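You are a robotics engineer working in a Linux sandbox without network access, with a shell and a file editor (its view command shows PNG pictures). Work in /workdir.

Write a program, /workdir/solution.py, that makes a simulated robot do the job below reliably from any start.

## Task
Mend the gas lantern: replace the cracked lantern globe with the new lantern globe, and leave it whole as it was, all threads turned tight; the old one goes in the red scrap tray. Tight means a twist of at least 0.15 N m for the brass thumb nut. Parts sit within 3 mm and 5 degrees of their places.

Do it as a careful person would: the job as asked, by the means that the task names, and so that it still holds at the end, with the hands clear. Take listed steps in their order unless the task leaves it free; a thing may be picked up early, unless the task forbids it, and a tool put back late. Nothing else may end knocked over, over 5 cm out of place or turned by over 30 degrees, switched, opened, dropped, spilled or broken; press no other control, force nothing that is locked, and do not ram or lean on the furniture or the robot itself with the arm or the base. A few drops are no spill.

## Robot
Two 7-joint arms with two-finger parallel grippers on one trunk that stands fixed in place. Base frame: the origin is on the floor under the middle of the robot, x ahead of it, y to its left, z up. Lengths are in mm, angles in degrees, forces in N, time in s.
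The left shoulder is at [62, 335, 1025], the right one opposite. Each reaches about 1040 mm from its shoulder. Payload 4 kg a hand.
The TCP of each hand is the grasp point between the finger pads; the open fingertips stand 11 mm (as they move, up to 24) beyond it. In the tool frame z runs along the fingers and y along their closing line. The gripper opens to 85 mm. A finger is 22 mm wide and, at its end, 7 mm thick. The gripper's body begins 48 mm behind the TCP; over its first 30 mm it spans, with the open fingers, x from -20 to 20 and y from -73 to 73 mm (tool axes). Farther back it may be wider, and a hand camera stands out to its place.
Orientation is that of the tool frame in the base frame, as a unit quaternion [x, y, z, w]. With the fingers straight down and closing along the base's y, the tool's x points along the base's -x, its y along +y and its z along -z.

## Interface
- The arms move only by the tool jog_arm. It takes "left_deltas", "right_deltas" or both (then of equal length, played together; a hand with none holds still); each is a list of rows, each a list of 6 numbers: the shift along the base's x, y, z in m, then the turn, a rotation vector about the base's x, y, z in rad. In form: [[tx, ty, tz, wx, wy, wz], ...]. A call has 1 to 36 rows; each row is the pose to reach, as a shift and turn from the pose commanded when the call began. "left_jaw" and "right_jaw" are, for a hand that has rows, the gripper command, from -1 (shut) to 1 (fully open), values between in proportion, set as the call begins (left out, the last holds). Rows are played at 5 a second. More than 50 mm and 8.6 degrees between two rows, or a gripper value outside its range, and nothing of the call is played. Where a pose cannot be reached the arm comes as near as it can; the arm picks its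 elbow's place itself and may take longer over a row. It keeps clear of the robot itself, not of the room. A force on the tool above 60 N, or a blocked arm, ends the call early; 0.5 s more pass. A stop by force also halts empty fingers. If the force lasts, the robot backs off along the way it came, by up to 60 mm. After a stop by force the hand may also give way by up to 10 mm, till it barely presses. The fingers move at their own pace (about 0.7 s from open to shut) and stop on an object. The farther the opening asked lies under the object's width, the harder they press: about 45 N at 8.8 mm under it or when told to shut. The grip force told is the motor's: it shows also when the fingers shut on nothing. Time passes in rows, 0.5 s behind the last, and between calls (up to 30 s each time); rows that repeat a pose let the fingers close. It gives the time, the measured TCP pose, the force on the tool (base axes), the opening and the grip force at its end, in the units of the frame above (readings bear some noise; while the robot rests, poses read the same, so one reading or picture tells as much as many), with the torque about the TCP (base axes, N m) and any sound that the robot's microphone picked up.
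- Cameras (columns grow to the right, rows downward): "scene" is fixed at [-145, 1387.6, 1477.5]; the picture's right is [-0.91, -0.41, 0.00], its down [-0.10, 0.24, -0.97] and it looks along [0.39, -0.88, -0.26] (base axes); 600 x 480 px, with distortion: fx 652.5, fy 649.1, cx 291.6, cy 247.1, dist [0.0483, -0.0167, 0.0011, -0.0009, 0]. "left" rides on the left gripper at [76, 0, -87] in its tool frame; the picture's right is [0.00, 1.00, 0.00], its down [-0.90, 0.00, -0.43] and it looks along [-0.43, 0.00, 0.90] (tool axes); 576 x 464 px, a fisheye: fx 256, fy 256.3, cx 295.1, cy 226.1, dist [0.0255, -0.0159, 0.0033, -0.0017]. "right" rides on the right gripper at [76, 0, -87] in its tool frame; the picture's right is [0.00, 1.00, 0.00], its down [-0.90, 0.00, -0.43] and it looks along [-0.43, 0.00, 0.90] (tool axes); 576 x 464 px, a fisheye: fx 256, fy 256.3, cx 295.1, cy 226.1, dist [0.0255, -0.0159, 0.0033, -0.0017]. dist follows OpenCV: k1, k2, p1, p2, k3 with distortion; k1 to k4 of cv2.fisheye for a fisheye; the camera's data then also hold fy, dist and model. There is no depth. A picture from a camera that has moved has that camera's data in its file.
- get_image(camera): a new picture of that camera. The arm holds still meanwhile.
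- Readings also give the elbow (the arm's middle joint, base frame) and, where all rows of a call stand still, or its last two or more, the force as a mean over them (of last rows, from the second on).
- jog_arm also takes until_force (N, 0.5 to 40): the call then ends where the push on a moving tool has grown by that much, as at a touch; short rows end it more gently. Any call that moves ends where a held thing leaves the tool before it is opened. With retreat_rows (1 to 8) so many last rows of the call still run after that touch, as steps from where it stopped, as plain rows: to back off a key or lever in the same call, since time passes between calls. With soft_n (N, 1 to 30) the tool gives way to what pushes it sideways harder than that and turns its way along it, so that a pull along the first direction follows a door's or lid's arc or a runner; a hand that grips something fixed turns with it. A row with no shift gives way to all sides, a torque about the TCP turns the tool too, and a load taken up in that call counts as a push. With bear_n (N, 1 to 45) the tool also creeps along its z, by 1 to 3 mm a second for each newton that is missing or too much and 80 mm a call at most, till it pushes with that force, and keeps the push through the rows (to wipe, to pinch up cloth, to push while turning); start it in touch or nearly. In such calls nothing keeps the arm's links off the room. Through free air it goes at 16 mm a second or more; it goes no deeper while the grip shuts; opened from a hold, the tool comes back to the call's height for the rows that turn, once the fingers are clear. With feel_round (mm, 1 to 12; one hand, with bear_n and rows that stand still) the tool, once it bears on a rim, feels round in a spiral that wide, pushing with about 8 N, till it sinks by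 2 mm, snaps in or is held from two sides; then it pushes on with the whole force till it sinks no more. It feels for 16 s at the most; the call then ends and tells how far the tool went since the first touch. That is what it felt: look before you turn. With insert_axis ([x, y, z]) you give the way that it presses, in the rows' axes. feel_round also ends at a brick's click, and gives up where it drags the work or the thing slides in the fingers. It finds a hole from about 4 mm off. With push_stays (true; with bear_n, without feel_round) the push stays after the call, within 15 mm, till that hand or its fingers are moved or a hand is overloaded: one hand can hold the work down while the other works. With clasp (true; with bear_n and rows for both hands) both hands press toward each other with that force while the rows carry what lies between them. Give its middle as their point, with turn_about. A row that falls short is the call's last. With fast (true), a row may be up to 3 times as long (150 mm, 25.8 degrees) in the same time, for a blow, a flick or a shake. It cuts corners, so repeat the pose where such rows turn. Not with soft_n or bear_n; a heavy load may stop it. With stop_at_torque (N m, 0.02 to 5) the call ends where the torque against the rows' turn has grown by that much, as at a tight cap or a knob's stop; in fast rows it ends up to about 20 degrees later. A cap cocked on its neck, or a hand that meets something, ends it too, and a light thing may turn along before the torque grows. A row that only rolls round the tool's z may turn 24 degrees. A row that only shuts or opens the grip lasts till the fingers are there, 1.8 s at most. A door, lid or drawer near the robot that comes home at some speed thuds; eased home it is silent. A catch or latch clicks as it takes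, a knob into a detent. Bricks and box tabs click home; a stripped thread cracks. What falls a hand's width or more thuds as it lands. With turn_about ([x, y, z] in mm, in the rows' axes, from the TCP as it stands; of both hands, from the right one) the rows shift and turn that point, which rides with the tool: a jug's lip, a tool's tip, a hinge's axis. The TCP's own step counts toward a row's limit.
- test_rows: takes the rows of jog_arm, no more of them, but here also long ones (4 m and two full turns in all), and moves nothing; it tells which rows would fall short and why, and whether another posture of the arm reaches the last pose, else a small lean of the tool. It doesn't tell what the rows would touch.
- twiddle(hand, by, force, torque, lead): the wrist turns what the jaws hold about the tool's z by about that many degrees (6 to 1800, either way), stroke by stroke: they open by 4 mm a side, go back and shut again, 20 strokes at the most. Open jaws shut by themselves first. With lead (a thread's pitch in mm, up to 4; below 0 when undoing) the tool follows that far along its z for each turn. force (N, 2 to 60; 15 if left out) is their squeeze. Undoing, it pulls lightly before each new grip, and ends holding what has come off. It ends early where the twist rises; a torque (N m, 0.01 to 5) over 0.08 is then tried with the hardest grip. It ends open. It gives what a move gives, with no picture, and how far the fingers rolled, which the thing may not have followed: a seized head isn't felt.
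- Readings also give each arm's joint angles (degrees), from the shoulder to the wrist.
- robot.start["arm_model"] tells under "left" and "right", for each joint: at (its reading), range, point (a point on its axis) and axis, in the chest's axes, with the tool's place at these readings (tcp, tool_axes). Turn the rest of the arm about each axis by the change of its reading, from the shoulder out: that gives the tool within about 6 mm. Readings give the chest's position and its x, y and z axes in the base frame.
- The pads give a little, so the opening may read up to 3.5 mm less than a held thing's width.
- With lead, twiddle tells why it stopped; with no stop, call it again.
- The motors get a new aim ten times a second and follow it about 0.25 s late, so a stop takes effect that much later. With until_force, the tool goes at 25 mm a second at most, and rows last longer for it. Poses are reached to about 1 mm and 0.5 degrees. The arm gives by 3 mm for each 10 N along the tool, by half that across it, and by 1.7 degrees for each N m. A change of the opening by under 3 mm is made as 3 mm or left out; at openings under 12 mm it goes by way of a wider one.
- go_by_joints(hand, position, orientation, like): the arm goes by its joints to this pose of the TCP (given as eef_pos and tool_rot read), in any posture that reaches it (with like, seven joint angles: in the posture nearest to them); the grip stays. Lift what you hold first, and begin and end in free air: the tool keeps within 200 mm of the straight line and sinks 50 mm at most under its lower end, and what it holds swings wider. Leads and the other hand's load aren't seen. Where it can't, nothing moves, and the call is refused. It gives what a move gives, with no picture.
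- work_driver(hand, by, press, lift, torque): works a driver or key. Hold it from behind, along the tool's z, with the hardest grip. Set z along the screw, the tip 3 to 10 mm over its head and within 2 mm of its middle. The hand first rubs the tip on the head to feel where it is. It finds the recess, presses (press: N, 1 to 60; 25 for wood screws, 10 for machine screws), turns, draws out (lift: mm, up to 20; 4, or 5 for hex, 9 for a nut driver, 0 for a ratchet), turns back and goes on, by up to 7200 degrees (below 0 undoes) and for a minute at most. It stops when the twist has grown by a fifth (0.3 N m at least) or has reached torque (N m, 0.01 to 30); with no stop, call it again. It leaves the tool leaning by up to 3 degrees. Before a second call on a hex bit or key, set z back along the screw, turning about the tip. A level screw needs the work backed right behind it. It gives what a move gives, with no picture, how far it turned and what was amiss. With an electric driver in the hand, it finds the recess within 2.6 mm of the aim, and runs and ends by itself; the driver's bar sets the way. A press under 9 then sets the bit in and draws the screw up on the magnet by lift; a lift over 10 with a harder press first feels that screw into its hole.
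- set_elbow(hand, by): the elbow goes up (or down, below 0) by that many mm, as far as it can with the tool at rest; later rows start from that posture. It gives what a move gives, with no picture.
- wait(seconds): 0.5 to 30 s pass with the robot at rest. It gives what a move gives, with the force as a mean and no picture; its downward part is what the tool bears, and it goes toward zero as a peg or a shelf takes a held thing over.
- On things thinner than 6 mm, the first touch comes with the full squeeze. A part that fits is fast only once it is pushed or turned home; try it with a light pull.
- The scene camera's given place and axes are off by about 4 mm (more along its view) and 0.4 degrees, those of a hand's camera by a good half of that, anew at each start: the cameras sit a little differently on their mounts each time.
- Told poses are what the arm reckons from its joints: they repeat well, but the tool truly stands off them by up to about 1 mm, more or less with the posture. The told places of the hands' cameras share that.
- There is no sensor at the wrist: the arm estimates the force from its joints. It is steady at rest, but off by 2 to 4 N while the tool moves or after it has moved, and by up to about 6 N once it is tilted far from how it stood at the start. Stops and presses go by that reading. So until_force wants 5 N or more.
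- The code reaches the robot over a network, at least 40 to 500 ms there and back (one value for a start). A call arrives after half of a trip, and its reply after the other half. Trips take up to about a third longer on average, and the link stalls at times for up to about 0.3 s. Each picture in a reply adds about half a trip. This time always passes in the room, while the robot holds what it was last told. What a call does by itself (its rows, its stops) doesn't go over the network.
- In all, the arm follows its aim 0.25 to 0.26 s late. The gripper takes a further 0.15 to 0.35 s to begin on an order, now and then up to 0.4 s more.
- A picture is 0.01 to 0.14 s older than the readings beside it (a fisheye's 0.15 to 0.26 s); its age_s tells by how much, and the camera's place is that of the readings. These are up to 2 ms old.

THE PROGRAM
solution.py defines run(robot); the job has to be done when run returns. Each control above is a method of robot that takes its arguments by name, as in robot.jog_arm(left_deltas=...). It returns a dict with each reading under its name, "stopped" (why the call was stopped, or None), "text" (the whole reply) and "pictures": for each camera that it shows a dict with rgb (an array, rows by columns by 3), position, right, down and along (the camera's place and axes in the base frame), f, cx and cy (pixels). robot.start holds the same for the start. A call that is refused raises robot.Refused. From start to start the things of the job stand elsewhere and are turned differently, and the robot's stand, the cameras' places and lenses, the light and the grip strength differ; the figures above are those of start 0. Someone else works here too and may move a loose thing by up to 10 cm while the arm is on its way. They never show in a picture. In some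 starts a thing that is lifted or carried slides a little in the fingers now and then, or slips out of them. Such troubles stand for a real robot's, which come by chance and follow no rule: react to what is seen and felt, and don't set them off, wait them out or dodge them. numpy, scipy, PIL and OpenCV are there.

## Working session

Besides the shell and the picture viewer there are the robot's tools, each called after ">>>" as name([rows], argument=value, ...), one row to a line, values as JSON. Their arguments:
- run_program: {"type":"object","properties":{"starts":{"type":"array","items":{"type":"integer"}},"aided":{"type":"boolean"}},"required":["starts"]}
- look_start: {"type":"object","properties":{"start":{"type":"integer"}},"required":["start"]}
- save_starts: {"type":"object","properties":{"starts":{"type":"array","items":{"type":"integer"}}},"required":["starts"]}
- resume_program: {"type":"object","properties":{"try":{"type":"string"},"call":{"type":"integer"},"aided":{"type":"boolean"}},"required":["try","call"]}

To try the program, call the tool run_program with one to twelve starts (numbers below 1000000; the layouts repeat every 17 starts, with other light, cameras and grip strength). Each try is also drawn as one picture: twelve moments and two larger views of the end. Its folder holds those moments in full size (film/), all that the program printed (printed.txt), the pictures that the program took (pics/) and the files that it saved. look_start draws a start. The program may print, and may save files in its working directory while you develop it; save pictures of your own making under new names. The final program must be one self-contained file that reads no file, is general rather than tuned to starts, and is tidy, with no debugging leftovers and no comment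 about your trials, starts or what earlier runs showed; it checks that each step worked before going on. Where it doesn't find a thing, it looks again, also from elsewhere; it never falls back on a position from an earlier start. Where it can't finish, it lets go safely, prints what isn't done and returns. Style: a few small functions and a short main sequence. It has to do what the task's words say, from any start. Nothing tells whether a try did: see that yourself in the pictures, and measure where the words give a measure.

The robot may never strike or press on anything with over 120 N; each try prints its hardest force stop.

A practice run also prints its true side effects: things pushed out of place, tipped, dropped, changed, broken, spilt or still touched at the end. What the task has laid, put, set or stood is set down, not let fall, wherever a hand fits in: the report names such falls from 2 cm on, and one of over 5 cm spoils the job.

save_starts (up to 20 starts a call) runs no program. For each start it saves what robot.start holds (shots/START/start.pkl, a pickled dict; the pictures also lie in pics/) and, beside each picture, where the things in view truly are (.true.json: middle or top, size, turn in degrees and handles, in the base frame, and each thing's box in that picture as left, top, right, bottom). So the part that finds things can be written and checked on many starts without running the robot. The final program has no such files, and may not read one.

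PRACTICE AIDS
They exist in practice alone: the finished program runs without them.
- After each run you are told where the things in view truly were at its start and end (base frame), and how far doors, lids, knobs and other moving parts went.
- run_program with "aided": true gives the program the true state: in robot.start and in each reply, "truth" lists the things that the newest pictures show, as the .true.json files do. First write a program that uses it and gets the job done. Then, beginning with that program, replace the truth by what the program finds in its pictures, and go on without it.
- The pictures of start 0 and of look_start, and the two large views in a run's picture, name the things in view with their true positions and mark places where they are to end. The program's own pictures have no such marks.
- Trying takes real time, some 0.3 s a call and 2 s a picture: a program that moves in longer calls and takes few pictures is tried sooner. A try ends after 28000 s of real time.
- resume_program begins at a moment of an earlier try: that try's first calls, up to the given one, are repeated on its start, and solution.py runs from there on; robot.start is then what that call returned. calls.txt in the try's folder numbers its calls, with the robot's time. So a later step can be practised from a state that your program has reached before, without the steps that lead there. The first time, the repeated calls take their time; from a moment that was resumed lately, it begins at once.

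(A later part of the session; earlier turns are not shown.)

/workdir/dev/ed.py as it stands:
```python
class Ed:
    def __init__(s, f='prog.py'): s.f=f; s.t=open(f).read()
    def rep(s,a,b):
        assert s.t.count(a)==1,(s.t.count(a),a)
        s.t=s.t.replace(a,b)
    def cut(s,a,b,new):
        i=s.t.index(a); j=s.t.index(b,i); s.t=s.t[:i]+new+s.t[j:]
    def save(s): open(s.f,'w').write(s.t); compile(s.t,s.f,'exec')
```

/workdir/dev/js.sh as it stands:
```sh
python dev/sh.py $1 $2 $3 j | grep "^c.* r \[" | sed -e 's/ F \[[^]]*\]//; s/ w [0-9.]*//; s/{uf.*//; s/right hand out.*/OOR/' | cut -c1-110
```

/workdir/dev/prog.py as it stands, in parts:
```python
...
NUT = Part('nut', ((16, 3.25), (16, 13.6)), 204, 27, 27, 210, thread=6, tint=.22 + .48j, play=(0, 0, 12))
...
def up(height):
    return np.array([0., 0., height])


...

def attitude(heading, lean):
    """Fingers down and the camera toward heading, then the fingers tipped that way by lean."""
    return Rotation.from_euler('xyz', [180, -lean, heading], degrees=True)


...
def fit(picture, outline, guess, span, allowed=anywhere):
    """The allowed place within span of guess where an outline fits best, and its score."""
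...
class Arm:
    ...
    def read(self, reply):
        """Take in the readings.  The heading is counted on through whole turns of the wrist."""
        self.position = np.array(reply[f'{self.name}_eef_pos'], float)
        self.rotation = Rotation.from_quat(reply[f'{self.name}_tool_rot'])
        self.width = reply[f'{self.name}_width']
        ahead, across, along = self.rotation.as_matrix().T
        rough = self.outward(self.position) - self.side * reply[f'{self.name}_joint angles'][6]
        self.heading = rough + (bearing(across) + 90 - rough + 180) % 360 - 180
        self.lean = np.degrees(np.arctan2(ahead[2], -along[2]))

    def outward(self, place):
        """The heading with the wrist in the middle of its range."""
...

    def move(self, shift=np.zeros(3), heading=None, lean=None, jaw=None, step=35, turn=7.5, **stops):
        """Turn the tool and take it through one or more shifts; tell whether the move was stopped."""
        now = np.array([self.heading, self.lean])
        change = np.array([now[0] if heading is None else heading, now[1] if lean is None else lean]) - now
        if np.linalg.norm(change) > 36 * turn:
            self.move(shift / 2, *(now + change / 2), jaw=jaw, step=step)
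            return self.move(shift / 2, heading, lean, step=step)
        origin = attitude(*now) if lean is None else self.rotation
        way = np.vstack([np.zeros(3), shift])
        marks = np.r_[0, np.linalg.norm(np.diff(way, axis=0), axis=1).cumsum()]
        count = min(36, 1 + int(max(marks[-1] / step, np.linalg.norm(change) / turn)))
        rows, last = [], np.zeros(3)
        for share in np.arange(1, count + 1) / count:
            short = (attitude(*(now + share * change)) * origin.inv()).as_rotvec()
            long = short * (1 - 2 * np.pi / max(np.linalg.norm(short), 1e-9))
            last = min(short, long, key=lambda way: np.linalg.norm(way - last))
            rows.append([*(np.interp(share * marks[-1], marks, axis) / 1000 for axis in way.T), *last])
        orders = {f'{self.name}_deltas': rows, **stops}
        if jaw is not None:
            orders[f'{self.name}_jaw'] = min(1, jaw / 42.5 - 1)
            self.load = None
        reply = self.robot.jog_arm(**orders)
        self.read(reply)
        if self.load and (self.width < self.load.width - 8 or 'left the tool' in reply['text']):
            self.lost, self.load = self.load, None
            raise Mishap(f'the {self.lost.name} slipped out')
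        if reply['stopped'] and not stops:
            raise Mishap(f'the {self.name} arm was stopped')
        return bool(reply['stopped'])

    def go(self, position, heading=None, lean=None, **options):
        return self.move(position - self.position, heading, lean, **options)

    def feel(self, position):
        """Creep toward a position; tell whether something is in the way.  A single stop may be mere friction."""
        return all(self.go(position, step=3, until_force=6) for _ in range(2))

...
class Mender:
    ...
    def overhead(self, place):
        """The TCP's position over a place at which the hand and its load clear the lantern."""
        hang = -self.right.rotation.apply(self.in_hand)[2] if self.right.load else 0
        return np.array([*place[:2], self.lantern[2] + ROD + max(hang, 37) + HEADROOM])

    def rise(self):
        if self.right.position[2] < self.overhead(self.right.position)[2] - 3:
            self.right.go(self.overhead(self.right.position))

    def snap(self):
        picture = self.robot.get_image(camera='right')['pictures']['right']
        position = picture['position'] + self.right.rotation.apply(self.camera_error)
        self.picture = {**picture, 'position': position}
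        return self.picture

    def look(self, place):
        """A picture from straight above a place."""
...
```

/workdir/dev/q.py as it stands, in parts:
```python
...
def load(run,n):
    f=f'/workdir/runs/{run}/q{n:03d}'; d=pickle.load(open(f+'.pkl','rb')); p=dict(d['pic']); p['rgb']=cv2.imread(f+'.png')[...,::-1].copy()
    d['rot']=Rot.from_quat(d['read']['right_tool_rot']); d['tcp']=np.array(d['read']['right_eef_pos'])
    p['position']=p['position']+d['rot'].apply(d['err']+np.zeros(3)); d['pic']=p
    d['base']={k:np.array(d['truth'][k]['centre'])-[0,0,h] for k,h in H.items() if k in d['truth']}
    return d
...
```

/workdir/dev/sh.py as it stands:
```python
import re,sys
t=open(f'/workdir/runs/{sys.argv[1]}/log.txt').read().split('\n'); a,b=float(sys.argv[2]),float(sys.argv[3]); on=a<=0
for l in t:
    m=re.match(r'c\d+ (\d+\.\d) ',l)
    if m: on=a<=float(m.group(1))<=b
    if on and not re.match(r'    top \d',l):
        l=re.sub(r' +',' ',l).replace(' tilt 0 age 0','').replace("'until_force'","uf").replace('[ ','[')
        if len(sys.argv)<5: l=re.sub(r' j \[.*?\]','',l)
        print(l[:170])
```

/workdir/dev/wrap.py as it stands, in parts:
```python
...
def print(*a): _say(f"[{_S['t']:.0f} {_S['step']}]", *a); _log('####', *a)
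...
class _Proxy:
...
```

>>> resume_program(try="runs/022_start13", call=143, aided=true)

```text
start 13: the program ran to its end; ended at 1066 s after 412 calls; force stops 0; side effects: none; picture: runs/032_start13/film.png
truly, at the start (base frame, mm): new lantern globe middle [497.0, -207.0, 894.0], turned -3.0 degrees; lantern hood middle [505.0, -50.0, 1046.0], turned -90.0 degrees; brass thumb nut middle [505.0, -50.0, 1066.0], turned -90.0 degrees; cracked lantern globe middle [505.0, -50.0, 1006.0], turned -90.0 degrees; red scrap tray top [600.0, 125.0, 864.0], turned -91.0 degrees; purple gas lantern middle [505.0, -50.0, 964.0], turned -90.0 degrees; red scrap tray middle [600.0, 125.0, 872.0], turned -91.0 degrees; lantern leaflet middle [694.0, -180.0, 993.0], turned -90.0 degrees
truly, at the end (base frame, mm): new lantern globe middle [504.0, -357.0, 894.0], turned -3.0 degrees; lantern hood middle [506.0, -50.0, 1046.0], turned -90.0 degrees; brass thumb nut middle [506.0, -261.0, 868.0], turned 154.0 degrees; cracked lantern globe middle [506.0, -50.0, 1006.0], turned -90.0 degrees; red scrap tray top [600.0, 125.0, 864.0], turned -91.0 degrees; lantern leaflet middle [694.0, -180.0, 993.0], turned -90.0 degrees; purple gas lantern middle [506.0, -50.0, 964.0], turned -90.0 degrees; roti press handle middle [840.0, -140.0, 1017.0], turned to -0.0 degrees (shut 0.0, open 80.0); pressure lamp air pump middle [555.0, -645.0, 1024.0], slid to -0.0 (shut 0.0, open 35.0); pressure lamp middle [467.0, -651.0, 1051.0], turned 0.0 degrees
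truly, parts that move: roti press handle turns from 0 (shut) to 80 (open) degrees: -0 at the start, -0 to -0 on the way, -0 at the end; pressure lamp air pump slides from 0 (shut) to 35 (open) mm: -0 at the start, -0 to -0 on the way, -0 at the end; pressure lamp spark button slides from 0 (shut) to 4 (open) mm: -0 at the start, -0 to -0 on the way, -0 at the end; pressure lamp fuel valve turns from 0 (shut) to 120 (open) degrees: 0 at the start, 0 to 0 on the way, 0 at the end
[296 take_off_nut ] spot [ 81. -82.] 0.0 true [ 81. -83.] 90
[318 take_off_nut ] spot [ 64. -83.] None true [ 65. -84.] 0
[342 take_off_nut ] spot [ 36. -81.] None true [ 37. -83.] 0
[356 take_off_nut ] Mishap: the fingers missed the nut.
[369 take_off_nut ] spot [ -22. -102.] None true [ -21. -102.] 0
[398 take_off_nut ] spot [   2. -174.] None true [   3. -174.] 0
[434 take_off_nut ] spot [  -0. -209.] None true [   1. -210.] 0
[484 take_off_nut ] YAW 0
[497 take_off_nut ] spot [   2. -177.] -45 true [   3. -178.] 90
[527 take_off_nut ] spot [  -4. -170.] None true [   2. -177.] 135
[560 take_off_nut ] spot [   4. -179.] -45 true [   4. -179.] 90
[590 take_off_nut ] spot [  -6. -170.] None true [  -4. -171.] 0
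[627 take_off_nut ] spot [  -2. -209.] None true [  -0. -210.] 0
[684 take_off_nut ] spot [   1. -176.] -45 true [   2. -177.] 90
[709 take_off_nut ] YAW 70
[720 take_off_nut ] spot [  20. -135.] None true [  21. -136.] 90
[737 take_off_nut ] Mishap: the right arm was stopped.
[752 take_off_nut ] spot [ -24. -199.] None true [ -24. -199.] 180
[779 take_off_nut ] spot [   2. -173.] None true [   3. -175.] 180
[812 take_off_nut ] spot [   4. -176.] -45 true [   5. -177.] 90
[842 take_off_nut ] spot [  -6. -169.] None true [  -6. -170.] 0
[878 take_off_nut ] spot [  -2. -207.] None true [  -1. -210.] 0
[935 take_off_nut ] spot [   3. -179.] -45 true [   3. -180.] 90
[962 take_off_nut ] YAW 130
[974 take_off_nut ] spot [  19. -134.] 81 true [  20. -136.] 90
[1002 take_off_nut ] spot [   5. -172.] -45 true [   5. -172.] 90
[1032 take_off_nut ] spot [  -5. -171.] None true [  -4. -171.] 0
```

```bash
cd /workdir; sh dev/js.sh 032_start13 290 1066 | grep "l45\|l44\|l-3\|l46\|OOR" | awk 'NR%9==0'; sh dev/js.sh 032_start13 1050 1066 | tail -2;  sh dev/js.sh 032_start13 342 357; sh dev/js.sh 032_start13 720 738
```

```text
c108 484.1 r [497.4 -217. 885.9] h-46 l45 j [84 49 64 117 2 27 -82] 
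c136 542.5 r [508. -226.3 888. ] h-46 l-34 j [21 52 45 78 -48 98 -16] 
c153 578.5 r [505.4 -225.7 914.6] h-46 l45 j [90 67 92 116 -45 41 -33] 
c204 670.3 r [511.3 -232.3 908.3] h-46 l-34 j [19 50 43 76 -46 99 -18] 
c268 797.6 r [514. -230.2 909.6] h-46 l-34 j [19 50 43 75 -46 100 -18] 
c285 835.6 r [497.8 -218.4 884.5] h-46 l45 j [91 68 88 118 -47 38 -35] 
c336 927.5 r [497.8 -218.1 884.5] h-46 l45 j [89 60 79 118 -31 31 -50] 
c409 1061.8 r [506.3 -259.4 886.2] h42 l0 j [42 36 51 101 -33 59 63] 
c410 1064.0 r [505.6 -259.9 1127.7] h42 l0 j [44 24 58 70 -21 96 52] 
c32 343.9 r [542. -131.6 1128.4] h64 l32 j [13 14 8 84 -31 67 67] 
c33 347.3 r [541.5 -132. 989.1] h64 l32 j [12 20 6 102 -41 47 84] 
c34 355.0 r [538.2 -139.8 887.8] h64 l32 j [5 29 -1 111 -54 33 102] 
c35 356.4 r [538.2 -139.8 887.8] h64 l32 j [5 29 -1 111 -54 33 102] 
c230 720.2 r [452.7 -209. 1128.2] h18 l-0 j [62 21 68 77 -19 94 21] 
c232 722.2 r [526. -184.5 1126.9] h46 l32 j [56 8 60 95 -35 63 61] 
c233 725.6 r [525.2 -186.3 989.3] h46 l32 j [45 17 51 114 -55 46 85] 
c234 733.3 r [519. -191.1 887.3] h46 l32 j [35 28 42 124 -81 41 114] 
c235 734.7 r [519. -191.1 887.7] h46 l32 j [35 28 42 124 -81 41 114] 
c236 735.9 r [519. -192.3 909.5] h46 l32 j [36 25 44 122 -74 41 108] 
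c237 737.2 r [499.6 -232.8 908.9] h46 l32 j [32 23 46 126 -74 44 114] STOP stopped in row 2 (right hand): the 
```

```bash
cd /workdir; cat dev/prog.py dev/wrap.py > solution.py
```

```text
(no output)
```

>>> run_program(starts=[32,13,33,34], aided=true)

```text
start 32: the program ran to its end; ended at 561 s after 293 calls; force stops 0; side effects: none; picture: runs/033_start32/film.png
truly, at the start (base frame, mm): new lantern globe middle [543.0, -119.0, 894.0], turned -150.0 degrees; lantern hood middle [555.0, 0.0, 1046.0], turned -90.0 degrees; brass thumb nut middle [555.0, 0.0, 1066.0], turned -90.0 degrees; cracked lantern globe middle [555.0, 0.0, 1006.0], turned -90.0 degrees; red scrap tray top [534.0, 160.0, 864.0], turned -93.0 degrees; purple gas lantern middle [555.0, 0.0, 964.0], turned -90.0 degrees; red scrap tray middle [534.0, 160.0, 872.0], turned -93.0 degrees
truly, at the end (base frame, mm): new lantern globe middle [555.0, 2.0, 1006.0], turned -147.0 degrees; lantern hood middle [503.0, -183.0, 872.0], turned 50.0 degrees; brass thumb nut middle [555.0, -212.0, 868.0], turned 153.0 degrees; cracked lantern globe middle [528.0, 155.0, 898.0], turned -90.0 degrees; red scrap tray top [534.0, 160.0, 864.0], turned -93.0 degrees; purple gas lantern middle [555.0, 0.0, 965.0], turned -90.0 degrees; lantern leaflet middle [739.0, -133.0, 993.0], turned -92.0 degrees; red scrap tray middle [534.0, 160.0, 872.0], turned -93.0 degrees
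truly, parts that move: roti press handle turns from 0 (shut) to 80 (open) degrees: -0 at the start, -0 to -0 on the way, -0 at the end; pressure lamp air pump slides from 0 (shut) to 35 (open) mm: -0 at the start, -0 to -0 on the way, -0 at the end; pressure lamp spark button slides from 0 (shut) to 4 (open) mm: -0 at the start, -0 to -0 on the way, -0 at the end; pressure lamp fuel valve turns from 0 (shut) to 120 (open) degrees: 0 at the start, 0 to 0 on the way, 0 at the end
[462 seat hood] TCP [  0.6  -2.1 267.8]
[462 seat hood] Mishap: the hood slipped out.
[485 seat hood] Mishap: the way to the hood is blocked.
[496 seat hood] Mishap: the hood is no longer where it was.
[515 seat hood] Mishap: the way to the hood is blocked.
[534 seat hood] Mishap: the way to the hood is blocked.
[553 seat hood] Mishap: the way to the hood is blocked.
[553 seat hood] Not done: put the hood back; screw the nut tight
[561 withdraw ] cam [-0.8  1.5  1.3] bench 859.5 pics 66 margins [(0.03, 'hood', 63), (0.03, 'hood', 66)] cpu 20

start 13: the program ran to its end; ended at 681 s after 339 calls; force stops 0; side effects: none; picture: runs/033_start13/film.png
truly, at the start (base frame, mm): new lantern globe middle [497.0, -207.0, 894.0], turned -3.0 degrees; lantern hood middle [505.0, -50.0, 1046.0], turned -90.0 degrees; brass thumb nut middle [505.0, -50.0, 1066.0], turned -90.0 degrees; cracked lantern globe middle [505.0, -50.0, 1006.0], turned -90.0 degrees; red scrap tray top [600.0, 125.0, 864.0], turned -91.0 degrees; purple gas lantern middle [505.0, -50.0, 964.0], turned -90.0 degrees; red scrap tray middle [600.0, 125.0, 872.0], turned -91.0 degrees; lantern leaflet middle [694.0, -180.0, 993.0], turned -90.0 degrees
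truly, at the end (base frame, mm): new lantern globe middle [505.0, -50.0, 1006.0], turned -3.0 degrees; lantern hood middle [506.0, -49.0, 1046.0], turned -101.0 degrees; brass thumb nut middle [506.0, -49.0, 1066.0], turned 55.0 degrees; cracked lantern globe middle [589.0, 121.0, 898.0], turned -94.0 degrees; red scrap tray top [600.0, 125.0, 864.0], turned -91.0 degrees; purple gas lantern middle [506.0, -49.0, 964.0], turned -90.0 degrees; lantern leaflet middle [694.0, -180.0, 993.0], turned -90.0 degrees
truly, parts that move: roti press handle turns from 0 (shut) to 80 (open) degrees: -0 at the start, -0 to -0 on the way, -0 at the end; pressure lamp air pump slides from 0 (shut) to 35 (open) mm: -0 at the start, -0 to -0 on the way, -0 at the end; pressure lamp spark button slides from 0 (shut) to 4 (open) mm: -0 at the start, -0 to -0 on the way, -0 at the end; coconut press plate slides from 0 (shut) to 122 (open) mm: 0 at the start, 0 to 0 on the way, 0 at the end; pressure lamp fuel valve turns from 0 (shut) to 120 (open) degrees: 0 at the start, 0 to 0 on the way, 0 at the end
[681 withdraw ] cam [-1.6  2.7  2.6] bench 859.4 pics 65 margins [(0.21, 'new globe', 45), (0.22, 'new globe', 28)] cpu 19

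start 33: the program ran to its end; ended at 746 s after 360 calls; force stops 0; side effects: none; picture: runs/033_start33/film.png
truly, at the start (base frame, mm): new lantern globe middle [476.0, -181.0, 894.0], turned 26.0 degrees; lantern hood middle [505.0, -50.0, 1046.0], turned -90.0 degrees; brass thumb nut middle [505.0, -50.0, 1066.0], turned -90.0 degrees; cracked lantern globe middle [505.0, -50.0, 1006.0], turned -90.0 degrees; red scrap tray top [558.0, 159.0, 864.0], turned -112.0 degrees; purple gas lantern middle [505.0, -50.0, 964.0], turned -90.0 degrees; red scrap tray middle [558.0, 159.0, 872.0], turned -112.0 degrees; lantern leaflet middle [694.0, -180.0, 993.0], turned -90.0 degrees
truly, at the end (base frame, mm): new lantern globe middle [503.0, -50.0, 1006.0], turned 18.0 degrees; lantern hood middle [504.0, -50.0, 1046.0], turned -85.0 degrees; brass thumb nut middle [504.0, -50.0, 1066.0], turned 77.0 degrees; cracked lantern globe middle [552.0, 155.0, 898.0], turned -90.0 degrees; red scrap tray top [558.0, 159.0, 864.0], turned -112.0 degrees; purple gas lantern middle [504.0, -50.0, 964.0], turned -90.0 degrees; lantern leaflet middle [694.0, -180.0, 993.0], turned -90.0 degrees
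truly, parts that move: roti press handle turns from 0 (shut) to 80 (open) degrees: -0 at the start, -0 to -0 on the way, -0 at the end; pressure lamp air pump slides from 0 (shut) to 35 (open) mm: -0 at the start, -0 to -0 on the way, -0 at the end; pressure lamp spark button slides from 0 (shut) to 4 (open) mm: -0 at the start, -0 to -0 on the way, -0 at the end; coconut press plate slides from 0 (shut) to 122 (open) mm: 0 at the start, 0 to 0 on the way, 0 at the end; coconut press screw wheel turns from 0 (shut) to 360 (open) degrees: 0 at the start, 0 to 0 on the way, 0 at the end; pressure lamp fuel valve turns from 0 (shut) to 120 (open) degrees: 0 at the start, 0 to 0 on the way, 0 at the end
[411 seat new globe] TCP [  -0.5 -149.8  107.3]
[411 seat new globe] Mishap: the new globe slipped out.
[746 withdraw ] cam [-0.5  2.5  3.1] bench 859.0 pics 72 margins [(0.07, 'hood', 32), (0.08, 'new globe', 48)] cpu 16

start 34: the program ran to its end; ended at 725 s after 385 calls; force stops 0; side effects: none; picture: runs/033_start34/film.png
truly, at the start (base frame, mm): new lantern globe middle [477.0, -134.0, 894.0], turned -145.0 degrees; lantern hood middle [505.0, 0.0, 1046.0], turned -90.0 degrees; brass thumb nut middle [505.0, 0.0, 1066.0], turned -90.0 degrees; cracked lantern globe middle [505.0, 0.0, 1006.0], turned -90.0 degrees; red scrap tray top [596.0, 181.0, 864.0], turned -101.0 degrees; purple gas lantern middle [505.0, 0.0, 964.0], turned -90.0 degrees; red scrap tray middle [596.0, 181.0, 872.0], turned -101.0 degrees; lantern leaflet middle [694.0, -130.0, 993.0], turned -90.0 degrees
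truly, at the end (base frame, mm): new lantern globe middle [504.0, 0.0, 1006.0], turned 174.0 degrees; lantern hood middle [505.0, -1.0, 1046.0], turned -98.0 degrees; brass thumb nut middle [504.0, 0.0, 1066.0], turned 83.0 degrees; cracked lantern globe middle [587.0, 177.0, 898.0], turned -90.0 degrees; red scrap tray top [596.0, 181.0, 864.0], turned -101.0 degrees; purple gas lantern middle [504.0, 0.0, 964.0], turned -90.0 degrees; lantern leaflet middle [694.0, -130.0, 993.0], turned -90.0 degrees
truly, parts that move: roti press handle turns from 0 (shut) to 80 (open) degrees: -0 at the start, -0 to -0 on the way, -0 at the end; pressure lamp air pump slides from 0 (shut) to 35 (open) mm: -0 at the start, -0 to -0 on the way, -0 at the end; pressure lamp spark button slides from 0 (shut) to 4 (open) mm: -0 at the start, -0 to -0 on the way, -0 at the end; pressure lamp fuel valve turns from 0 (shut) to 120 (open) degrees: 0 at the start, 0 to 0 on the way, 0 at the end; coconut press plate slides from 0 (shut) to 122 (open) mm: 0 at the start, 0 to 0 on the way, 0 at the end
[379 seat new globe] MISS 4.5
[380 seat new globe] Mishap: the new globe sits askew in the fingers.
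[484 screw_on_nut ] Mishap: the nut is no longer where it was.
[725 withdraw ] cam [-1.6 -1.1  2.3] bench 859.6 pics 77 margins [(0.16, 'new globe', 44), (0.18, 'new globe', 52)] cpu 22
```

```bash
cd /workdir; python dev/sh.py 033_start32 440 486 | grep -v "top [012]" | cut -c1-170; echo; python dev/sh.py 033_start34 360 400 | grep -v "top [012]"| cut -c1-170
```

```text
c216 441.4 r [485.9 -154.1 1127.5] h23 l-0 w 85.1 F [0.2 1.2 0. ] 
 pic 46 call 217
 sight hood (130, 150, 0) [555.7 -122.9 859.5] 1.11 err [-0.3 1.1 -0.5]
c218 446.6 r [555.3 -122.8 1127.3] h-106 l0 w 49.2 F [-0.8 0.3 0.5] 
c219 448.6 r [556.2 -123.2 936. ] h-106 l0 w 49.2 F [0.3 1. 0.7] 
 pic 47 call 220
 sight hood (12, 12, 0) [556.2 -123.2 859.5] 1.40 err [0.2 0.8 -0.5]
c221 449.9 r [556.2 -123.1 936.4] h-106 l0 w 49.2 F [0. 1.1 0.6] 
c222 453.5 r [556.1 -122.7 896.6] h-106 l0 w 49.2 F [1.2 0.9 0.8] {uf: 6} 
c223 455.5 r [556.1 -122.6 896.8] h-106 l0 w 27.8 F [1.4 1. 0.9] 
 pic 48 call 224
 sight hood (3, 3, 0) [556.2 -123.4 859.5] 1.25 err [0.2 0.6 -0.5]
 gauge hood [0. -0.2 0. ] True
c225 458.3 r [556. -122.5 919.2] h-106 l0 w 27.8 F [0.3 0.3 -0.8] {uf: 6} 
c226 459.5 r [555.8 -122.7 934.6] h-106 l0 w 27.8 F [0.3 0.5 -1. ] 
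c227 462.2 r [555.5 -1.5 1127.3] h-106 l0 w 0.0 F [0.1 0.1 0.6] STOP stopped in row 10 (right hand): the held thing left the tool; the commanded pose is now the measured 
#### TCP [0.6 -2.1 267.8]
#### Mishap: the hood slipped out.
c228 466.8 r [492.2 -42.5 1127. ] h34 l0 w 85.1 F [0.4 0.8 0.5] 
 pic 49 call 229
 top tip [555.1 0.7 859.5] 1.07 ('err', array([0.1, 0.7]), 0)
c230 468.9 r [485.5 -153.1 1128.3] h23 l0 w 85.1 F [0. 1. 1.] 
 pic 50 call 231
 sight hood (130, 150, 0) None 0.66 true [511. -178. 868.] tilt 156 age 7
c232 470.6 r [485.7 -140.6 1127. ] h25 l0 w 85.1 F [-0.2 -0.6 -0.2] 
 pic 51 call 233
 sight hood (130, 150, 0) None 0.65 true [511. -178. 868.] tilt 156 age 8
c234 472.8 r [461.9 -236.9 1127.2] h14 l0 w 85.1 F [-0.1 1.6 0.7] 
 pic 52 call 235
 sight hood (130, 150, 0) [503.8 -182.1 859.5] 0.76 err [-7.2 -4.1 -8.5] tilt 156 age 11
c236 474.9 r [431.9 -207.2 1127.9] h19 l-0 w 85.1 F [1.2 0.6 0.7] 
 pic 53 call 237
 sight hood (8, 8, 0) [503.1 -182. 859.5] 0.87 err [-7.9 -4. -8.5] tilt 156 age 13
c238 476.6 r [503.3 -181.8 1127.4] h13 l-0 w 49.2 F [0.2 -1.1 0.5] 
c239 478.6 r [502.8 -182.8 936.3] h13 l-0 w 49.2 F [-0.3 0.1 0.3] 
 pic 54 call 240
 sight hood (12, 12, 0) [505.7 -182. 859.5] 0.66 err [-5.3 -4. -8.5] tilt 156 age 16
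c241 479.9 r [505.2 -181.3 937.2] h13 l-0 w 49.2 F [-0.1 -0.2 -0.2] 
c242 483.4 r [506.5 -181.9 905. ] h13 l-0 w 49.2 F [0.3 0.1 0.6] {uf: 6} STOP 
c243 484.8 r [507.7 -181.4 905. ] h13 l0 w 49.2 F [-0.6 0.5 0.5] {uf: 6} STOP 
#### Mishap: the way to the hood is blocked.

c202 361.8 r [506.9 -308.2 907.5] h22 l30 w 56.4 F [2.5 1.9 1.3] 
 pic 43 call 203
 sight new globe (3, 3, 0) [506.5 -307.8 859.6] 1.07 err [0.5 1.2 -0.4]
 gauge new globe [-0.6 0.5 0. ] True
c204 364.1 r [507.9 -308.3 929.5] h22 l30 w 56.4 F [1.8 1.3 -0.7] {uf: 6} 
c205 364.8 r [507.8 -308.3 929.2] h22 l30 w 56.4 F [1.7 1.4 -0.8] 
c206 368.4 r [504.7 1.2 1139.1] h22 l30 w 56.1 F [1.7 0.4 -0.8] 
c207 369.1 r [503.6 -0.2 1128.2] h22 l30 w 56.1 F [0.6 1.4 1. ] 
 pic 44 call 208
 sight new globe (3, 3, 0) [501.8 -0.8 1078. ] 0.88 err [-1.2 0.2 -2. ] tilt 3 age 0
 gauge new globe [-1.5 -1. -2.3] True
c209 370.4 r [506. 0.7 1130.1] h22 l30 w 56.1 F [2. 1.4 -1. ] 
c210 377.8 r [505.5 1.1 1026.2] h22 l30 w 56.1 F [0.9 0.4 1.9] {uf: 6} STOP 
c211 379.0 r [505.7 1.2 1026.3] h22 l30 w 56.1 F [0.7 1.3 1.8] {uf: 6} STOP 
 lower new globe [0. 0. 112.] 4.5 signed 4.5
#### MISS 4.5
c212 380.1 r [506.6 -0.2 1130.9] h22 l30 w 56.1 F [0.4 0.4 -0.6] 
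 pic 45 call 213
 sight new globe (3, 3, 0) None 0.71 true [505. -1. 1080.] tilt 6 age 0
 gauge new globe [0. 0. 0.] False
#### Mishap: the new globe sits askew in the fingers.
c214 381.4 r [506.8 1. 1140.3] h22 l30 w 56.1 F [2.5 0.5 -1.2] 
c215 383.4 r [471.9 -225.5 1140.6] h15 l30 w 56.1 F [0.8 2. -0.7] 
 pic 46 call 216
 sight nut (130, 150, 0) None 1.06 true [505. -210. 860.]
 sight hood (130, 150, 0) [506.4 -121.1 859.6] 1.29 err [2.4 0.9 -0.4]
c217 385.6 r [472.5 -224.9 1140.9] h-21 l30 w 56.1 F [1.1 1. -0.1] 
c218 389.9 r [472.5 -225.8 955.6] h-21 l30 w 56.1 F [1.8 0.9 -0.7] 
c219 391.3 r [542. -301.9 931.6] h-21 l30 w 56.1 F [1.5 1.6 0.6] 
c220 393.4 r [541.8 -301.7 915.2] h-21 l30 w 56.1 F [0.9 0. 1.9] {uf: 6} STOP 
c221 394.6 r [541.8 -301.8 915.2] h-21 l30 w 56.1 F [1.9 -0.7 0.1] {uf: 6} STOP 
 lower new globe [36. -302. 0.] 5.4 signed 5.4
c222 395.8 r [542.3 -301.1 915.1] h-21 l30 w 77.9 F [2.2 0.2 -0.5] 
c223 397.9 r [541.8 -301.5 1128. ] h-21 l30 w 77.9 F [0.6 0.5 -0.2] 
```

```bash
cd /workdir; python - <<'E'
import cv2,numpy as np,glob
r='runs/033_start32/'
f=sorted(glob.glob(r+'film/*.png')); print(f)
ims=[cv2.imread(r+f'q{n:03d}.png') for n in (52,53,54,55)]
cv2.imwrite('/tmp/a.png',np.vstack([np.hstack(ims[:2]),np.hstack(ims[2:])]))
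E
```

```text
['runs/033_start32/film/00_0s.png', 'runs/033_start32/film/01_28s.png', 'runs/033_start32/film/02_55s.png', 'runs/033_start32/film/03_86s.png', 'runs/033_start32/film/04_109s.png', 'runs/033_start32/film/05_136s.png', 'runs/033_start32/film/06_171s.png', 'runs/033_start32/film/07_221s.png', 'runs/033_start32/film/08_287s.png', 'runs/033_start32/film/09_379s.png', 'runs/033_start32/film/10_471s.png', 'runs/033_start32/film/11_561s.png']
```

View /tmp/a.png

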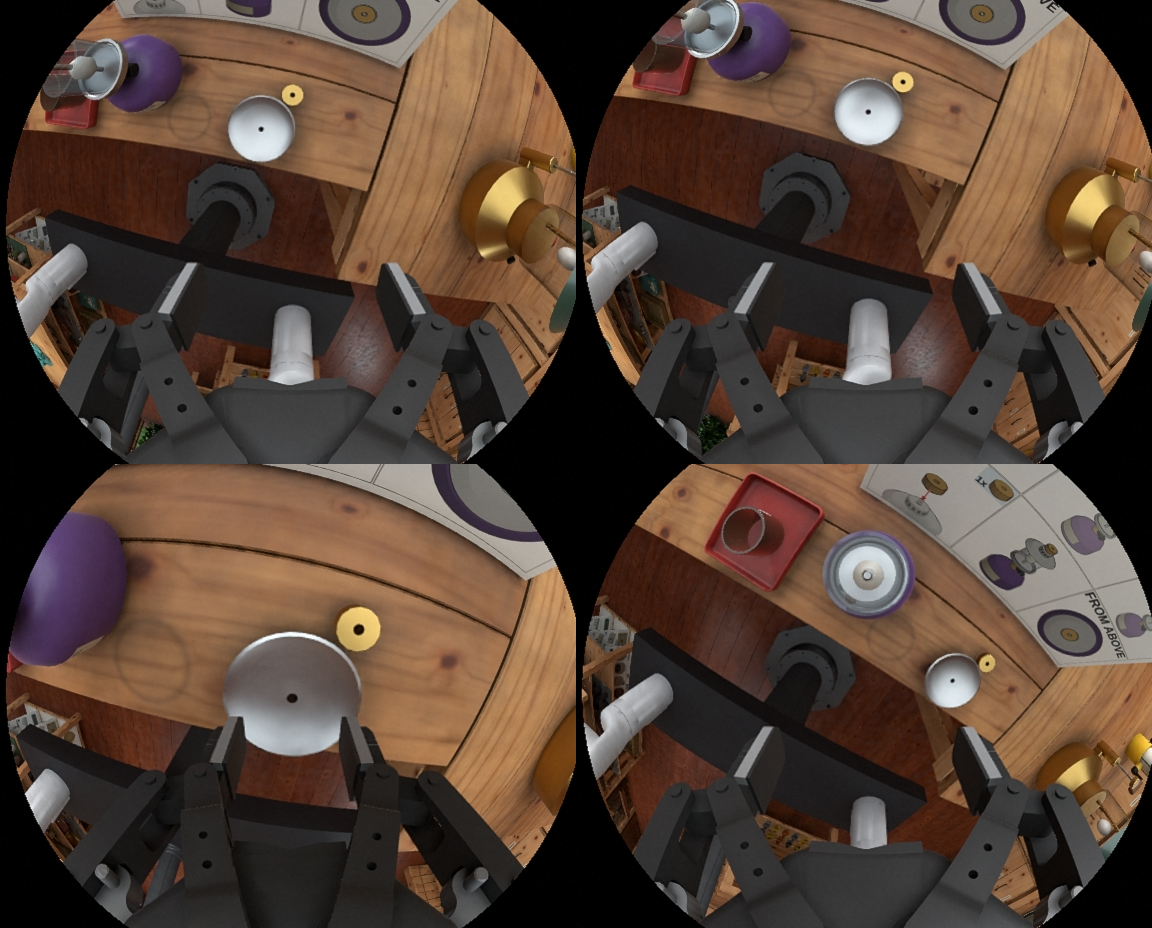

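```bash
cd /workdir; cp dev/prog.py dev/prog_033.py; python - <<'E'
import sys; sys.path.insert(0,'dev')
from ed import Ed
e=Ed('dev/prog.py')
e.rep('''def attitude(heading, lean):
    """Fingers down and the camera toward heading, then the fingers tipped that way by lean."""
    return Rotation.from_euler('xyz', [180, -lean, heading], degrees=True)
''','''def attitude(heading, lean, cant=0):
    """Fingers down and the camera toward heading; the fingers tipped that way by lean, to its left by cant."""
    return Rotation.from_euler('ZXY', [heading, 180 + cant, lean], degrees=True)
''')
e.rep('''        self.lean = np.degrees(np.arctan2(ahead[2], -along[2]))
''','''        self.lean = np.degrees(np.arctan2(ahead[2], -along[2]))
        self.cant = np.degrees(np.arcsin(-across[2]))
''')
e.cut("    def move(self, shift=","        origin = attitude(*now)",'''    def move(self, shift=np.zeros(3), heading=None, lean=None, cant=0, jaw=None, step=35, turn=7.5, **stops):
        """Turn the tool and take it through one or more shifts; tell whether the move was stopped."""
        now = np.array([self.heading, self.lean, self.cant])
        change = np.r_[now[0] if heading is None else heading, now[1:] if lean is None else (lean, cant)] - now
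        if np.linalg.norm(change) > 36 * turn:
            self.move(shift / 2, *(now + change / 2), jaw=jaw, step=step)
            return self.move(shift / 2, heading, lean, cant, step=step)
''')
e.rep('''    def go(self, position, heading=None, lean=None, **options):
        return self.move(position - self.position, heading, lean, **options)
''','''    def go(self, position, *angles, **options):
        return self.move(position - self.position, *angles, **options)
''')
e.save()
E
grep -n "\.go(.*heading=\|\.go(.*lean=" dev/prog.py
cat > dev/exp9.py <<'E'

BOWL = ((24, 44.4), (11, 3.25))
def run(robot):
    p = _Proxy(robot); m = Mender.__new__(Mender); _S['m'] = m
    m.robot = p; m.left, m.right = Arm(p, 'left'), Arm(p, 'right'); m.camera_error = np.array([-0.8,1.5,1.3]); m.in_hand = np.zeros(3); m.blocked = []
    m.lantern = np.array([555.,0,859.5]); m.tray = np.array([534.,160,864]); m.places = {NUT: np.array([555.,-212,859.5])}
    arm = m.right
    def hood(tag):
        m.snap(); t = _T['lantern hood']; print(tag, 'w', arm.width, 'tcp', arm.position, 'hood', t['centre'], t['tilt'], 'age', round(_S['t'] - t['at']))
    place = np.array([503., -183, 859.5])
    for cant, depth in ((0, 12), (20, 12), (40, 12)):
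        m.look(place); place, score = fit(m.picture, BOWL, place, (60, 60, 0)); print('bowl', place, score, [round(fit(m.picture, ((h, 3.25),), place + [5, 0, 0], (9, 9, 0))[1], 2) for h in (11,)], _T['lantern hood']['centre'], _T['lantern hood']['tilt'])
        if _T['lantern hood']['tilt'] < 90: break
        heading = 90
        side = attitude(heading, 0).apply([0, -1, 0])
        rim = place + up(24) + 44.4 * side
        back = attitude(heading, 0, -cant).apply([0, 0, -1])
        arm.go(m.overhead(rim), heading, 0, jaw=36 - .4 * cant)
        arm.go(rim + 70 * back, heading, 0, -cant)
        arm.feel(rim + (22 - depth) * back); hood('at rim')
        try:
            arm.move(jaw=0); hood('shut')
            arm.move(up(90), heading, 0, 0, step=10); hood('up')
            arm.feel(rim + 12 * back + up(30)); arm.move(heading=heading, lean=0, cant=-35); arm.feel(rim + 12 * back); hood('down')
        except Mishap as e: print(e)
        arm.move(jaw=25); arm.move(arm.rotation.apply([0, 0, -30]), step=5); m.rise()
E
(cat dev/prog.py dev/wrap.py dev/exp9.py) > solution.py
```

```text
(no output)
```

>>> resume_program(try="runs/033_start32", call=229, aided=true)

```text
start 32: the program crashed; ended at 470 s after 2 calls; force stops 0; side effects: none; picture: runs/034_start32/film.png
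truly, at the start (base frame, mm): new lantern globe middle [543.0, -119.0, 894.0], turned -150.0 degrees; lantern hood middle [555.0, 0.0, 1046.0], turned -90.0 degrees; brass thumb nut middle [555.0, 0.0, 1066.0], turned -90.0 degrees; cracked lantern globe middle [555.0, 0.0, 1006.0], turned -90.0 degrees; red scrap tray top [534.0, 160.0, 864.0], turned -93.0 degrees; purple gas lantern middle [555.0, 0.0, 964.0], turned -90.0 degrees; red scrap tray middle [534.0, 160.0, 872.0], turned -93.0 degrees
truly, at the end (base frame, mm): 
truly, parts that move: roti press handle turns from 0 (shut) to 80 (open) degrees: -0 at the start, -0 to -0 on the way, -0 at the end; pressure lamp air pump slides from 0 (shut) to 35 (open) mm: -0 at the start, -0 to -0 on the way, -0 at the end; pressure lamp spark button slides from 0 (shut) to 4 (open) mm: -0 at the start, -0 to -0 on the way, -0 at the end; pressure lamp fuel valve turns from 0 (shut) to 120 (open) degrees: 0 at the start, 0 to 0 on the way, 0 at the end
Traceback (most recent call last):
  File "solution.py", line 851, in run
    m.look(place); place, score = fit(m.picture, BOWL, place, (60, 60, 0)); print('bowl', place, score, [round(fit(m.picture, ((h, 3.25),), place + [5, 0, 0], (9, 9, 0))[1], 2) for h in (11,)], _T['lantern hood']['centre'], _T['lantern hood']['tilt'])
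                                                                                                                                                                                                  ~~^^^^^^^^^^^^^^^^
KeyError: 'lantern hood'
```

```bash
cd /workdir; cat runs/034_start32/log.txt | cut -c1-250; cat runs/034_start32/calls.txt | tail -4 | cut -c1-200; ls runs/034_start32; python - <<'E'
import pickle
d=pickle.load(open('/workdir/runs/034_start32/q001.pkl','rb')); print(d['truth'].keys(), d['pic'].keys())
E
sed -n '/    def move(self/,/    def feel/p' dev/prog.py
```

```text
c1 469.1 r [ 430.7 -208.5 1127.7] h19 l-0 w 85.1 F [0.  0.8 0.3] j [47 11 37 81 -7 90  9]   
  pic 1 call 2
228 466.8 s jog_arm
229 467.0 s get_image
230 469.1 s jog_arm
231 469.4 s get_image
calls.txt
film
film.png
log.txt
pics
printed.txt
q001.pkl
q001.png
solution.py
dict_keys([]) dict_keys(['position', 'right', 'down', 'along', 'f', 'cx', 'cy', 'fy', 'dist', 'model', 'age_s'])
    def move(self, shift=np.zeros(3), heading=None, lean=None, cant=0, jaw=None, step=35, turn=7.5, **stops):
        """Turn the tool and take it through one or more shifts; tell whether the move was stopped."""
        now = np.array([self.heading, self.lean, self.cant])
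        change = np.r_[now[0] if heading is None else heading, now[1:] if lean is None else (lean, cant)] - now
        if np.linalg.norm(change) > 36 * turn:
            self.move(shift / 2, *(now + change / 2), jaw=jaw, step=step)
            return self.move(shift / 2, heading, lean, cant, step=step)
        origin = attitude(*now) if lean is None else self.rotation
        way = np.vstack([np.zeros(3), shift])
        marks = np.r_[0, np.linalg.norm(np.diff(way, axis=0), axis=1).cumsum()]
        count = min(36, 1 + int(max(marks[-1] / step, np.linalg.norm(change) / turn)))
        rows, last = [], np.zeros(3)
        for share in np.arange(1, count + 1) / count:
            short = (attitude(*(now + share * change)) * origin.inv()).as_rotvec()
            long = short * (1 - 2 * np.pi / max(np.linalg.norm(short), 1e-9))
            last = min(short, long, key=lambda way: np.linalg.norm(way - last))
            rows.append([*(np.interp(share * marks[-1], marks, axis) / 1000 for axis in way.T), *last])
        orders = {f'{self.name}_deltas': rows, **stops}
        if jaw is not None:
            orders[f'{self.name}_jaw'] = min(1, jaw / 42.5 - 1)
            self.load = None
        reply = self.robot.jog_arm(**orders)
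        self.read(reply)
        if self.load and (self.width < self.load.width - 8 or 'left the tool' in reply['text']):
            self.lost, self.load = self.load, None
            raise Mishap(f'the {self.lost.name} slipped out')
        if reply['stopped'] and not stops:
            raise Mishap(f'the {self.name} arm was stopped')
        return bool(reply['stopped'])

    def go(self, position, *angles, **options):
        return self.move(position - self.position, *angles, **options)

    def feel(self, position):
```

View /workdir/runs/034_start32/film.png

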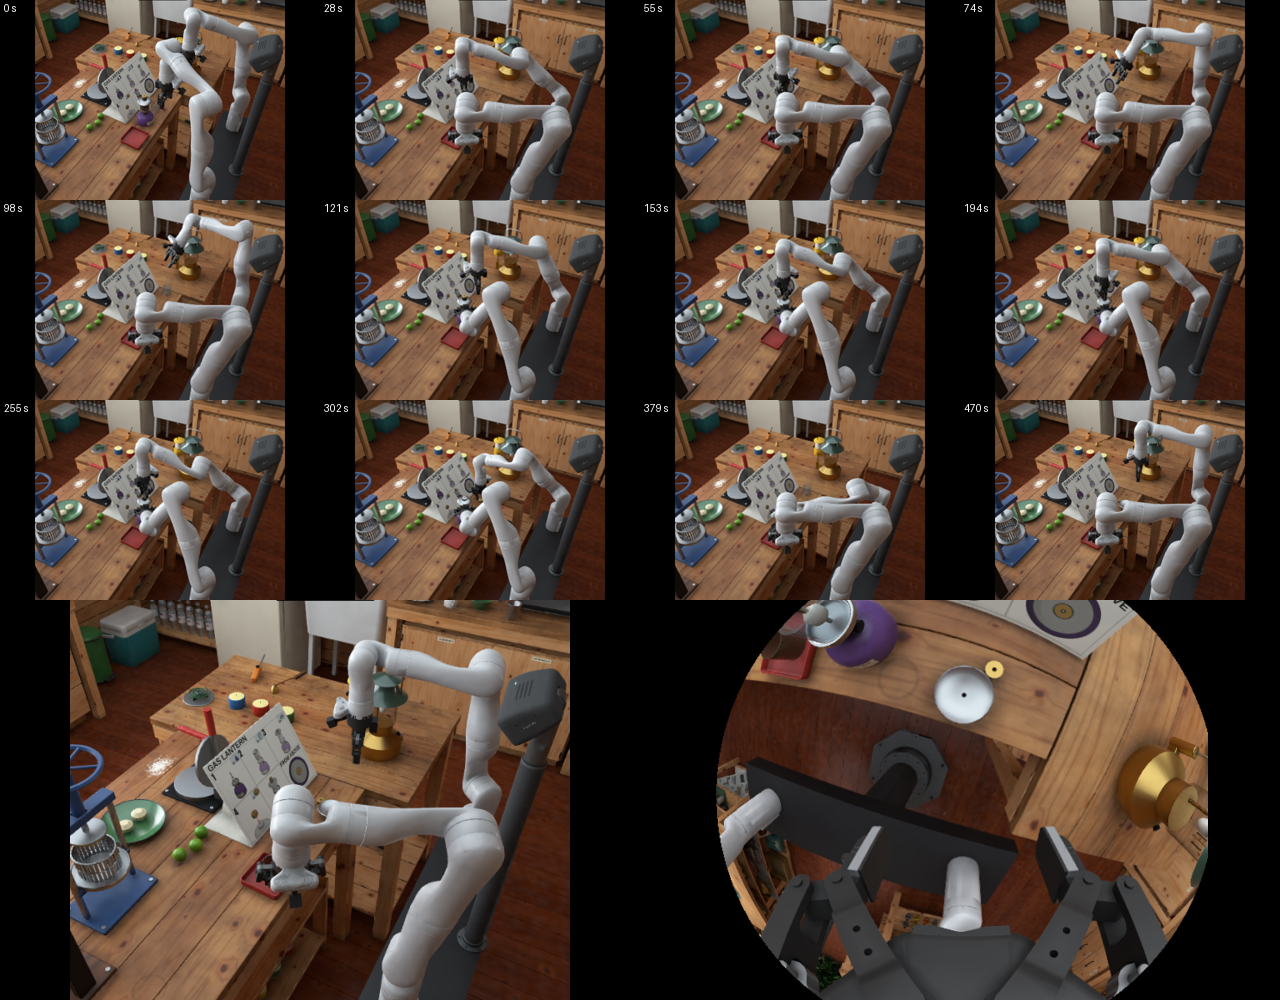

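```bash
cd /workdir; cat > dev/exp9.py <<'E'

BOWL = ((24, 44.4), (11, 3.25))
def run(robot):
    p = _Proxy(robot); m = Mender.__new__(Mender); _S['m'] = m
    m.robot = p; m.left, m.right = Arm(p, 'left'), Arm(p, 'right'); m.camera_error = np.array([-0.8,1.5,1.3]); m.in_hand = np.zeros(3); m.blocked = []
    m.lantern = np.array([555.,0,859.5]); m.tray = np.array([534.,160,864]); m.places = {NUT: np.array([555.,-212,859.5])}
    arm = m.right
    def hood(tag):
        m.snap(); t = _T.get('lantern hood'); print(tag, 'pic', _S['n'], 'w', arm.width, 'tcp', arm.position, t and (t['centre'], t['tilt'], 'age', round(_S['t'] - t['at'])))
    place = np.array([503., -183, 859.5])
    for cant, depth in ((0, 12), (20, 12), (40, 12)):
        m.look(place); place, score = fit(m.picture, BOWL, place, (60, 60, 0))
        knob = fit(m.picture, ((24, 15),), place, (3, 3, 0))[1]; print('bowl', place, round(score, 2), 'knob', round(knob, 2))
        if knob > .6: break
        heading = 90
        side = attitude(heading, 0).apply([0, -1, 0])
        rim = place + up(24) + 44.4 * side
        back = attitude(heading, 0, -cant).apply([0, 0, -1])
        arm.go(m.overhead(rim), heading, 0, jaw=36 - .4 * cant)
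        arm.go(rim + 70 * back, heading, 0, -cant)
        arm.feel(rim + (22 - depth) * back); hood('at rim')
        try:
            arm.move(jaw=0); hood('shut')
            arm.move(up(90), heading, 0, 0, step=10); hood('up')
            arm.move(heading=heading, lean=0, cant=-45); arm.feel(rim + 12 * back); hood('down')
        except Mishap as e: print(e)
        arm.move(jaw=25); arm.move(arm.rotation.apply([0, 0, -30]), step=5); m.rise()
E
(cat dev/prog.py dev/wrap.py dev/exp9.py) > solution.py
```

```text
(no output)
```

>>> resume_program(try="runs/033_start32", call=229, aided=true)

```text
start 32: the program ran to its end; ended at 560 s after 42 calls; force stops 0; side effects: none; picture: runs/035_start32/film.png
truly, at the start (base frame, mm): new lantern globe middle [543.0, -119.0, 894.0], turned -150.0 degrees; lantern hood middle [555.0, 0.0, 1046.0], turned -90.0 degrees; brass thumb nut middle [555.0, 0.0, 1066.0], turned -90.0 degrees; cracked lantern globe middle [555.0, 0.0, 1006.0], turned -90.0 degrees; red scrap tray top [534.0, 160.0, 864.0], turned -93.0 degrees; purple gas lantern middle [555.0, 0.0, 964.0], turned -90.0 degrees; red scrap tray middle [534.0, 160.0, 872.0], turned -93.0 degrees
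truly, at the end (base frame, mm): new lantern globe middle [555.0, 2.0, 1006.0], turned -147.0 degrees; lantern hood middle [543.0, -186.0, 873.0], turned 54.0 degrees; cracked lantern globe middle [528.0, 155.0, 898.0], turned -90.0 degrees; red scrap tray top [534.0, 160.0, 864.0], turned -93.0 degrees; purple gas lantern middle [555.0, 0.0, 965.0], turned -90.0 degrees; lantern leaflet middle [739.0, -133.0, 993.0], turned -92.0 degrees; red scrap tray middle [534.0, 160.0, 872.0], turned -93.0 degrees; pressure lamp middle [517.0, -601.0, 1051.0], turned 0.0 degrees
truly, parts that move: pressure lamp spark button slides from 0 (shut) to 4 (open) mm: -0 at the start, -0 to -0 on the way, -0 at the end; pressure lamp air pump slides from 0 (shut) to 35 (open) mm: -0 at the start, -0 to -0 on the way, -0 at the end
[469 ] bowl [ 503.  -181.9  859.5] 1.28 knob 0.13
[479 ] at rim pic 2 w 36.6 tcp [ 459.  -182.   894.3] ([504.0, -183.0, 878.0], 147, 'age', 0)
[481 ] shut pic 3 w 0.0 tcp [ 458.9 -181.9  894.8] ([493.0, -183.0, 878.0], 147, 'age', 0)
[484 ] up pic 4 w 0.0 tcp [ 458.5 -182.   984.7] ([493.0, -183.0, 878.0], 147, 'age', 3)
[494 ] down pic 5 w 0.0 tcp [ 458.7 -182.2  895.7] ([503.0, -182.0, 876.0], 160, 'age', 0)
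[504 ] bowl [ 495.5 -179.6  859.5] 1.31 knob 0.17
[514 ] at rim pic 7 w 28.5 tcp [ 447.8 -179.5  893.1] ([496.0, -181.0, 874.0], 172, 'age', 0)
[516 ] shut pic 8 w 11.8 tcp [ 447.6 -179.6  893. ] ([493.0, -180.0, 876.0], 162, 'age', 0)
[519 ] up pic 9 w 11.8 tcp [ 447.6 -179.2  983. ] ([485.0, -179.0, 951.0], 178, 'age', 0)
[530 ] down pic 10 w 11.8 tcp [ 447.1 -179.8  895.5] ([495.0, -181.0, 899.0], 137, 'age', 0)
[540 ] bowl [ 514.  -178.4  859.5] 1.26 knob 0.09
[552 ] at rim pic 12 w 19.6 tcp [ 463.7 -178.2  891.2] ([518.0, -181.0, 874.0], 169, 'age', 0)
[554 ] the right arm was stopped
```

```bash
cd /workdir; python dev/sh.py 035_start32 470 560 | grep "^c" | cut -c1-200 | tail -22; python - <<'E'
import cv2,numpy as np
r='runs/035_start32/'
ims=[cv2.imread(r+f'q{n:03d}.png')[130:400,150:440] for n in (2,3,5,7,8,9,10,12)]
cv2.imwrite('/tmp/a.png',np.vstack([np.hstack(ims[:4]),np.hstack(ims[4:])]))
E
```

```text
c14 496.1 r [459.4 -181.7 897.2] h90 l-0 w 24.8 F [-0.3 -0.3 4.5] 
c15 498.3 r [437.6 -182.7 917.8] h90 l-0 w 24.8 F [-1.1 -1.2 0.7] 
c16 500.9 r [437.6 -182.2 1127. ] h90 l-0 w 24.8 F [-1.3 -1.5 1.5] 
c17 504.1 r [431.6 -206.7 1127. ] h19 l-0 w 84.7 F [0.9 0.4 0.6] 
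c19 507.3 r [451.4 -179.6 1127.6] h90 l-0 w 28.5 F [-0.5 0.1 0.9] 
c20 509.3 r [426.8 -179.7 949.4] h90 l0 w 28.5 F [0.3 -0.1 0.9] 
c21 514.2 r [447.8 -179.5 893.1] h90 l0 w 28.5 F [-0.8 -0.1 2.4] {uf: 6} 
c23 516.2 r [447.6 -179.6 893. ] h90 l0 w 11.8 F [-0.2 -0.3 1.1] 
c25 519.3 r [447.6 -179.2 983. ] h90 l0 w 11.8 F [-0.4 0.9 -2.1] 
c27 522.7 r [447.3 -179.4 982.6] h90 l0 w 11.8 F [-0.5 -1.9 0.8] 
c28 529.5 r [447.1 -179.8 895.5] h90 l0 w 11.8 F [-1. -1.4 1.3] {uf: 6} 
c30 531.2 r [447.4 -179.8 895.9] h90 l0 w 24.8 F [-1. -1.1 2. ] 
c31 533.3 r [426.4 -179.4 916.6] h90 l-0 w 24.8 F [-0.9 -2.1 0.1] 
c32 536.5 r [427.1 -180. 1126.8] h90 l0 w 24.8 F [-2. -0.7 1.2] 
c33 540.5 r [422.7 -205.2 1127.3] h20 l0 w 85.1 F [1. -0.8 0.3] 
c35 543.7 r [470.3 -177.7 1127.9] h90 l-0 w 19.6 F [0.6 0.1 0.1] 
c36 547.0 r [424.3 -178.8 936.6] h90 l-0 w 19.6 F [-0.2 -2.4 2.5] 
c37 551.7 r [463.7 -178.2 891.2] h90 l-0 w 19.6 F [-1.9 -1.2 2.2] {uf: 6} 
c39 553.8 r [463.2 -178.2 891.5] h90 l-0 w 0.0 F [-1.6 -1.5 1.9] STOP stopped in row 1 (right hand): the held thing left the tool; the commanded pose is now the measured 
c40 555.1 r [463.3 -178.1 891.6] h90 l-0 w 24.8 F [-1.5 -1.4 1.8] 
c41 557.2 r [444.1 -178. 914.8] h90 l-0 w 24.8 F [-0.8 -2.1 1.3] 
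c42 559.9 r [443.3 -178. 1127.9] h90 l-0 w 24.8 F [-1.4 -1.3 0.6] 
```

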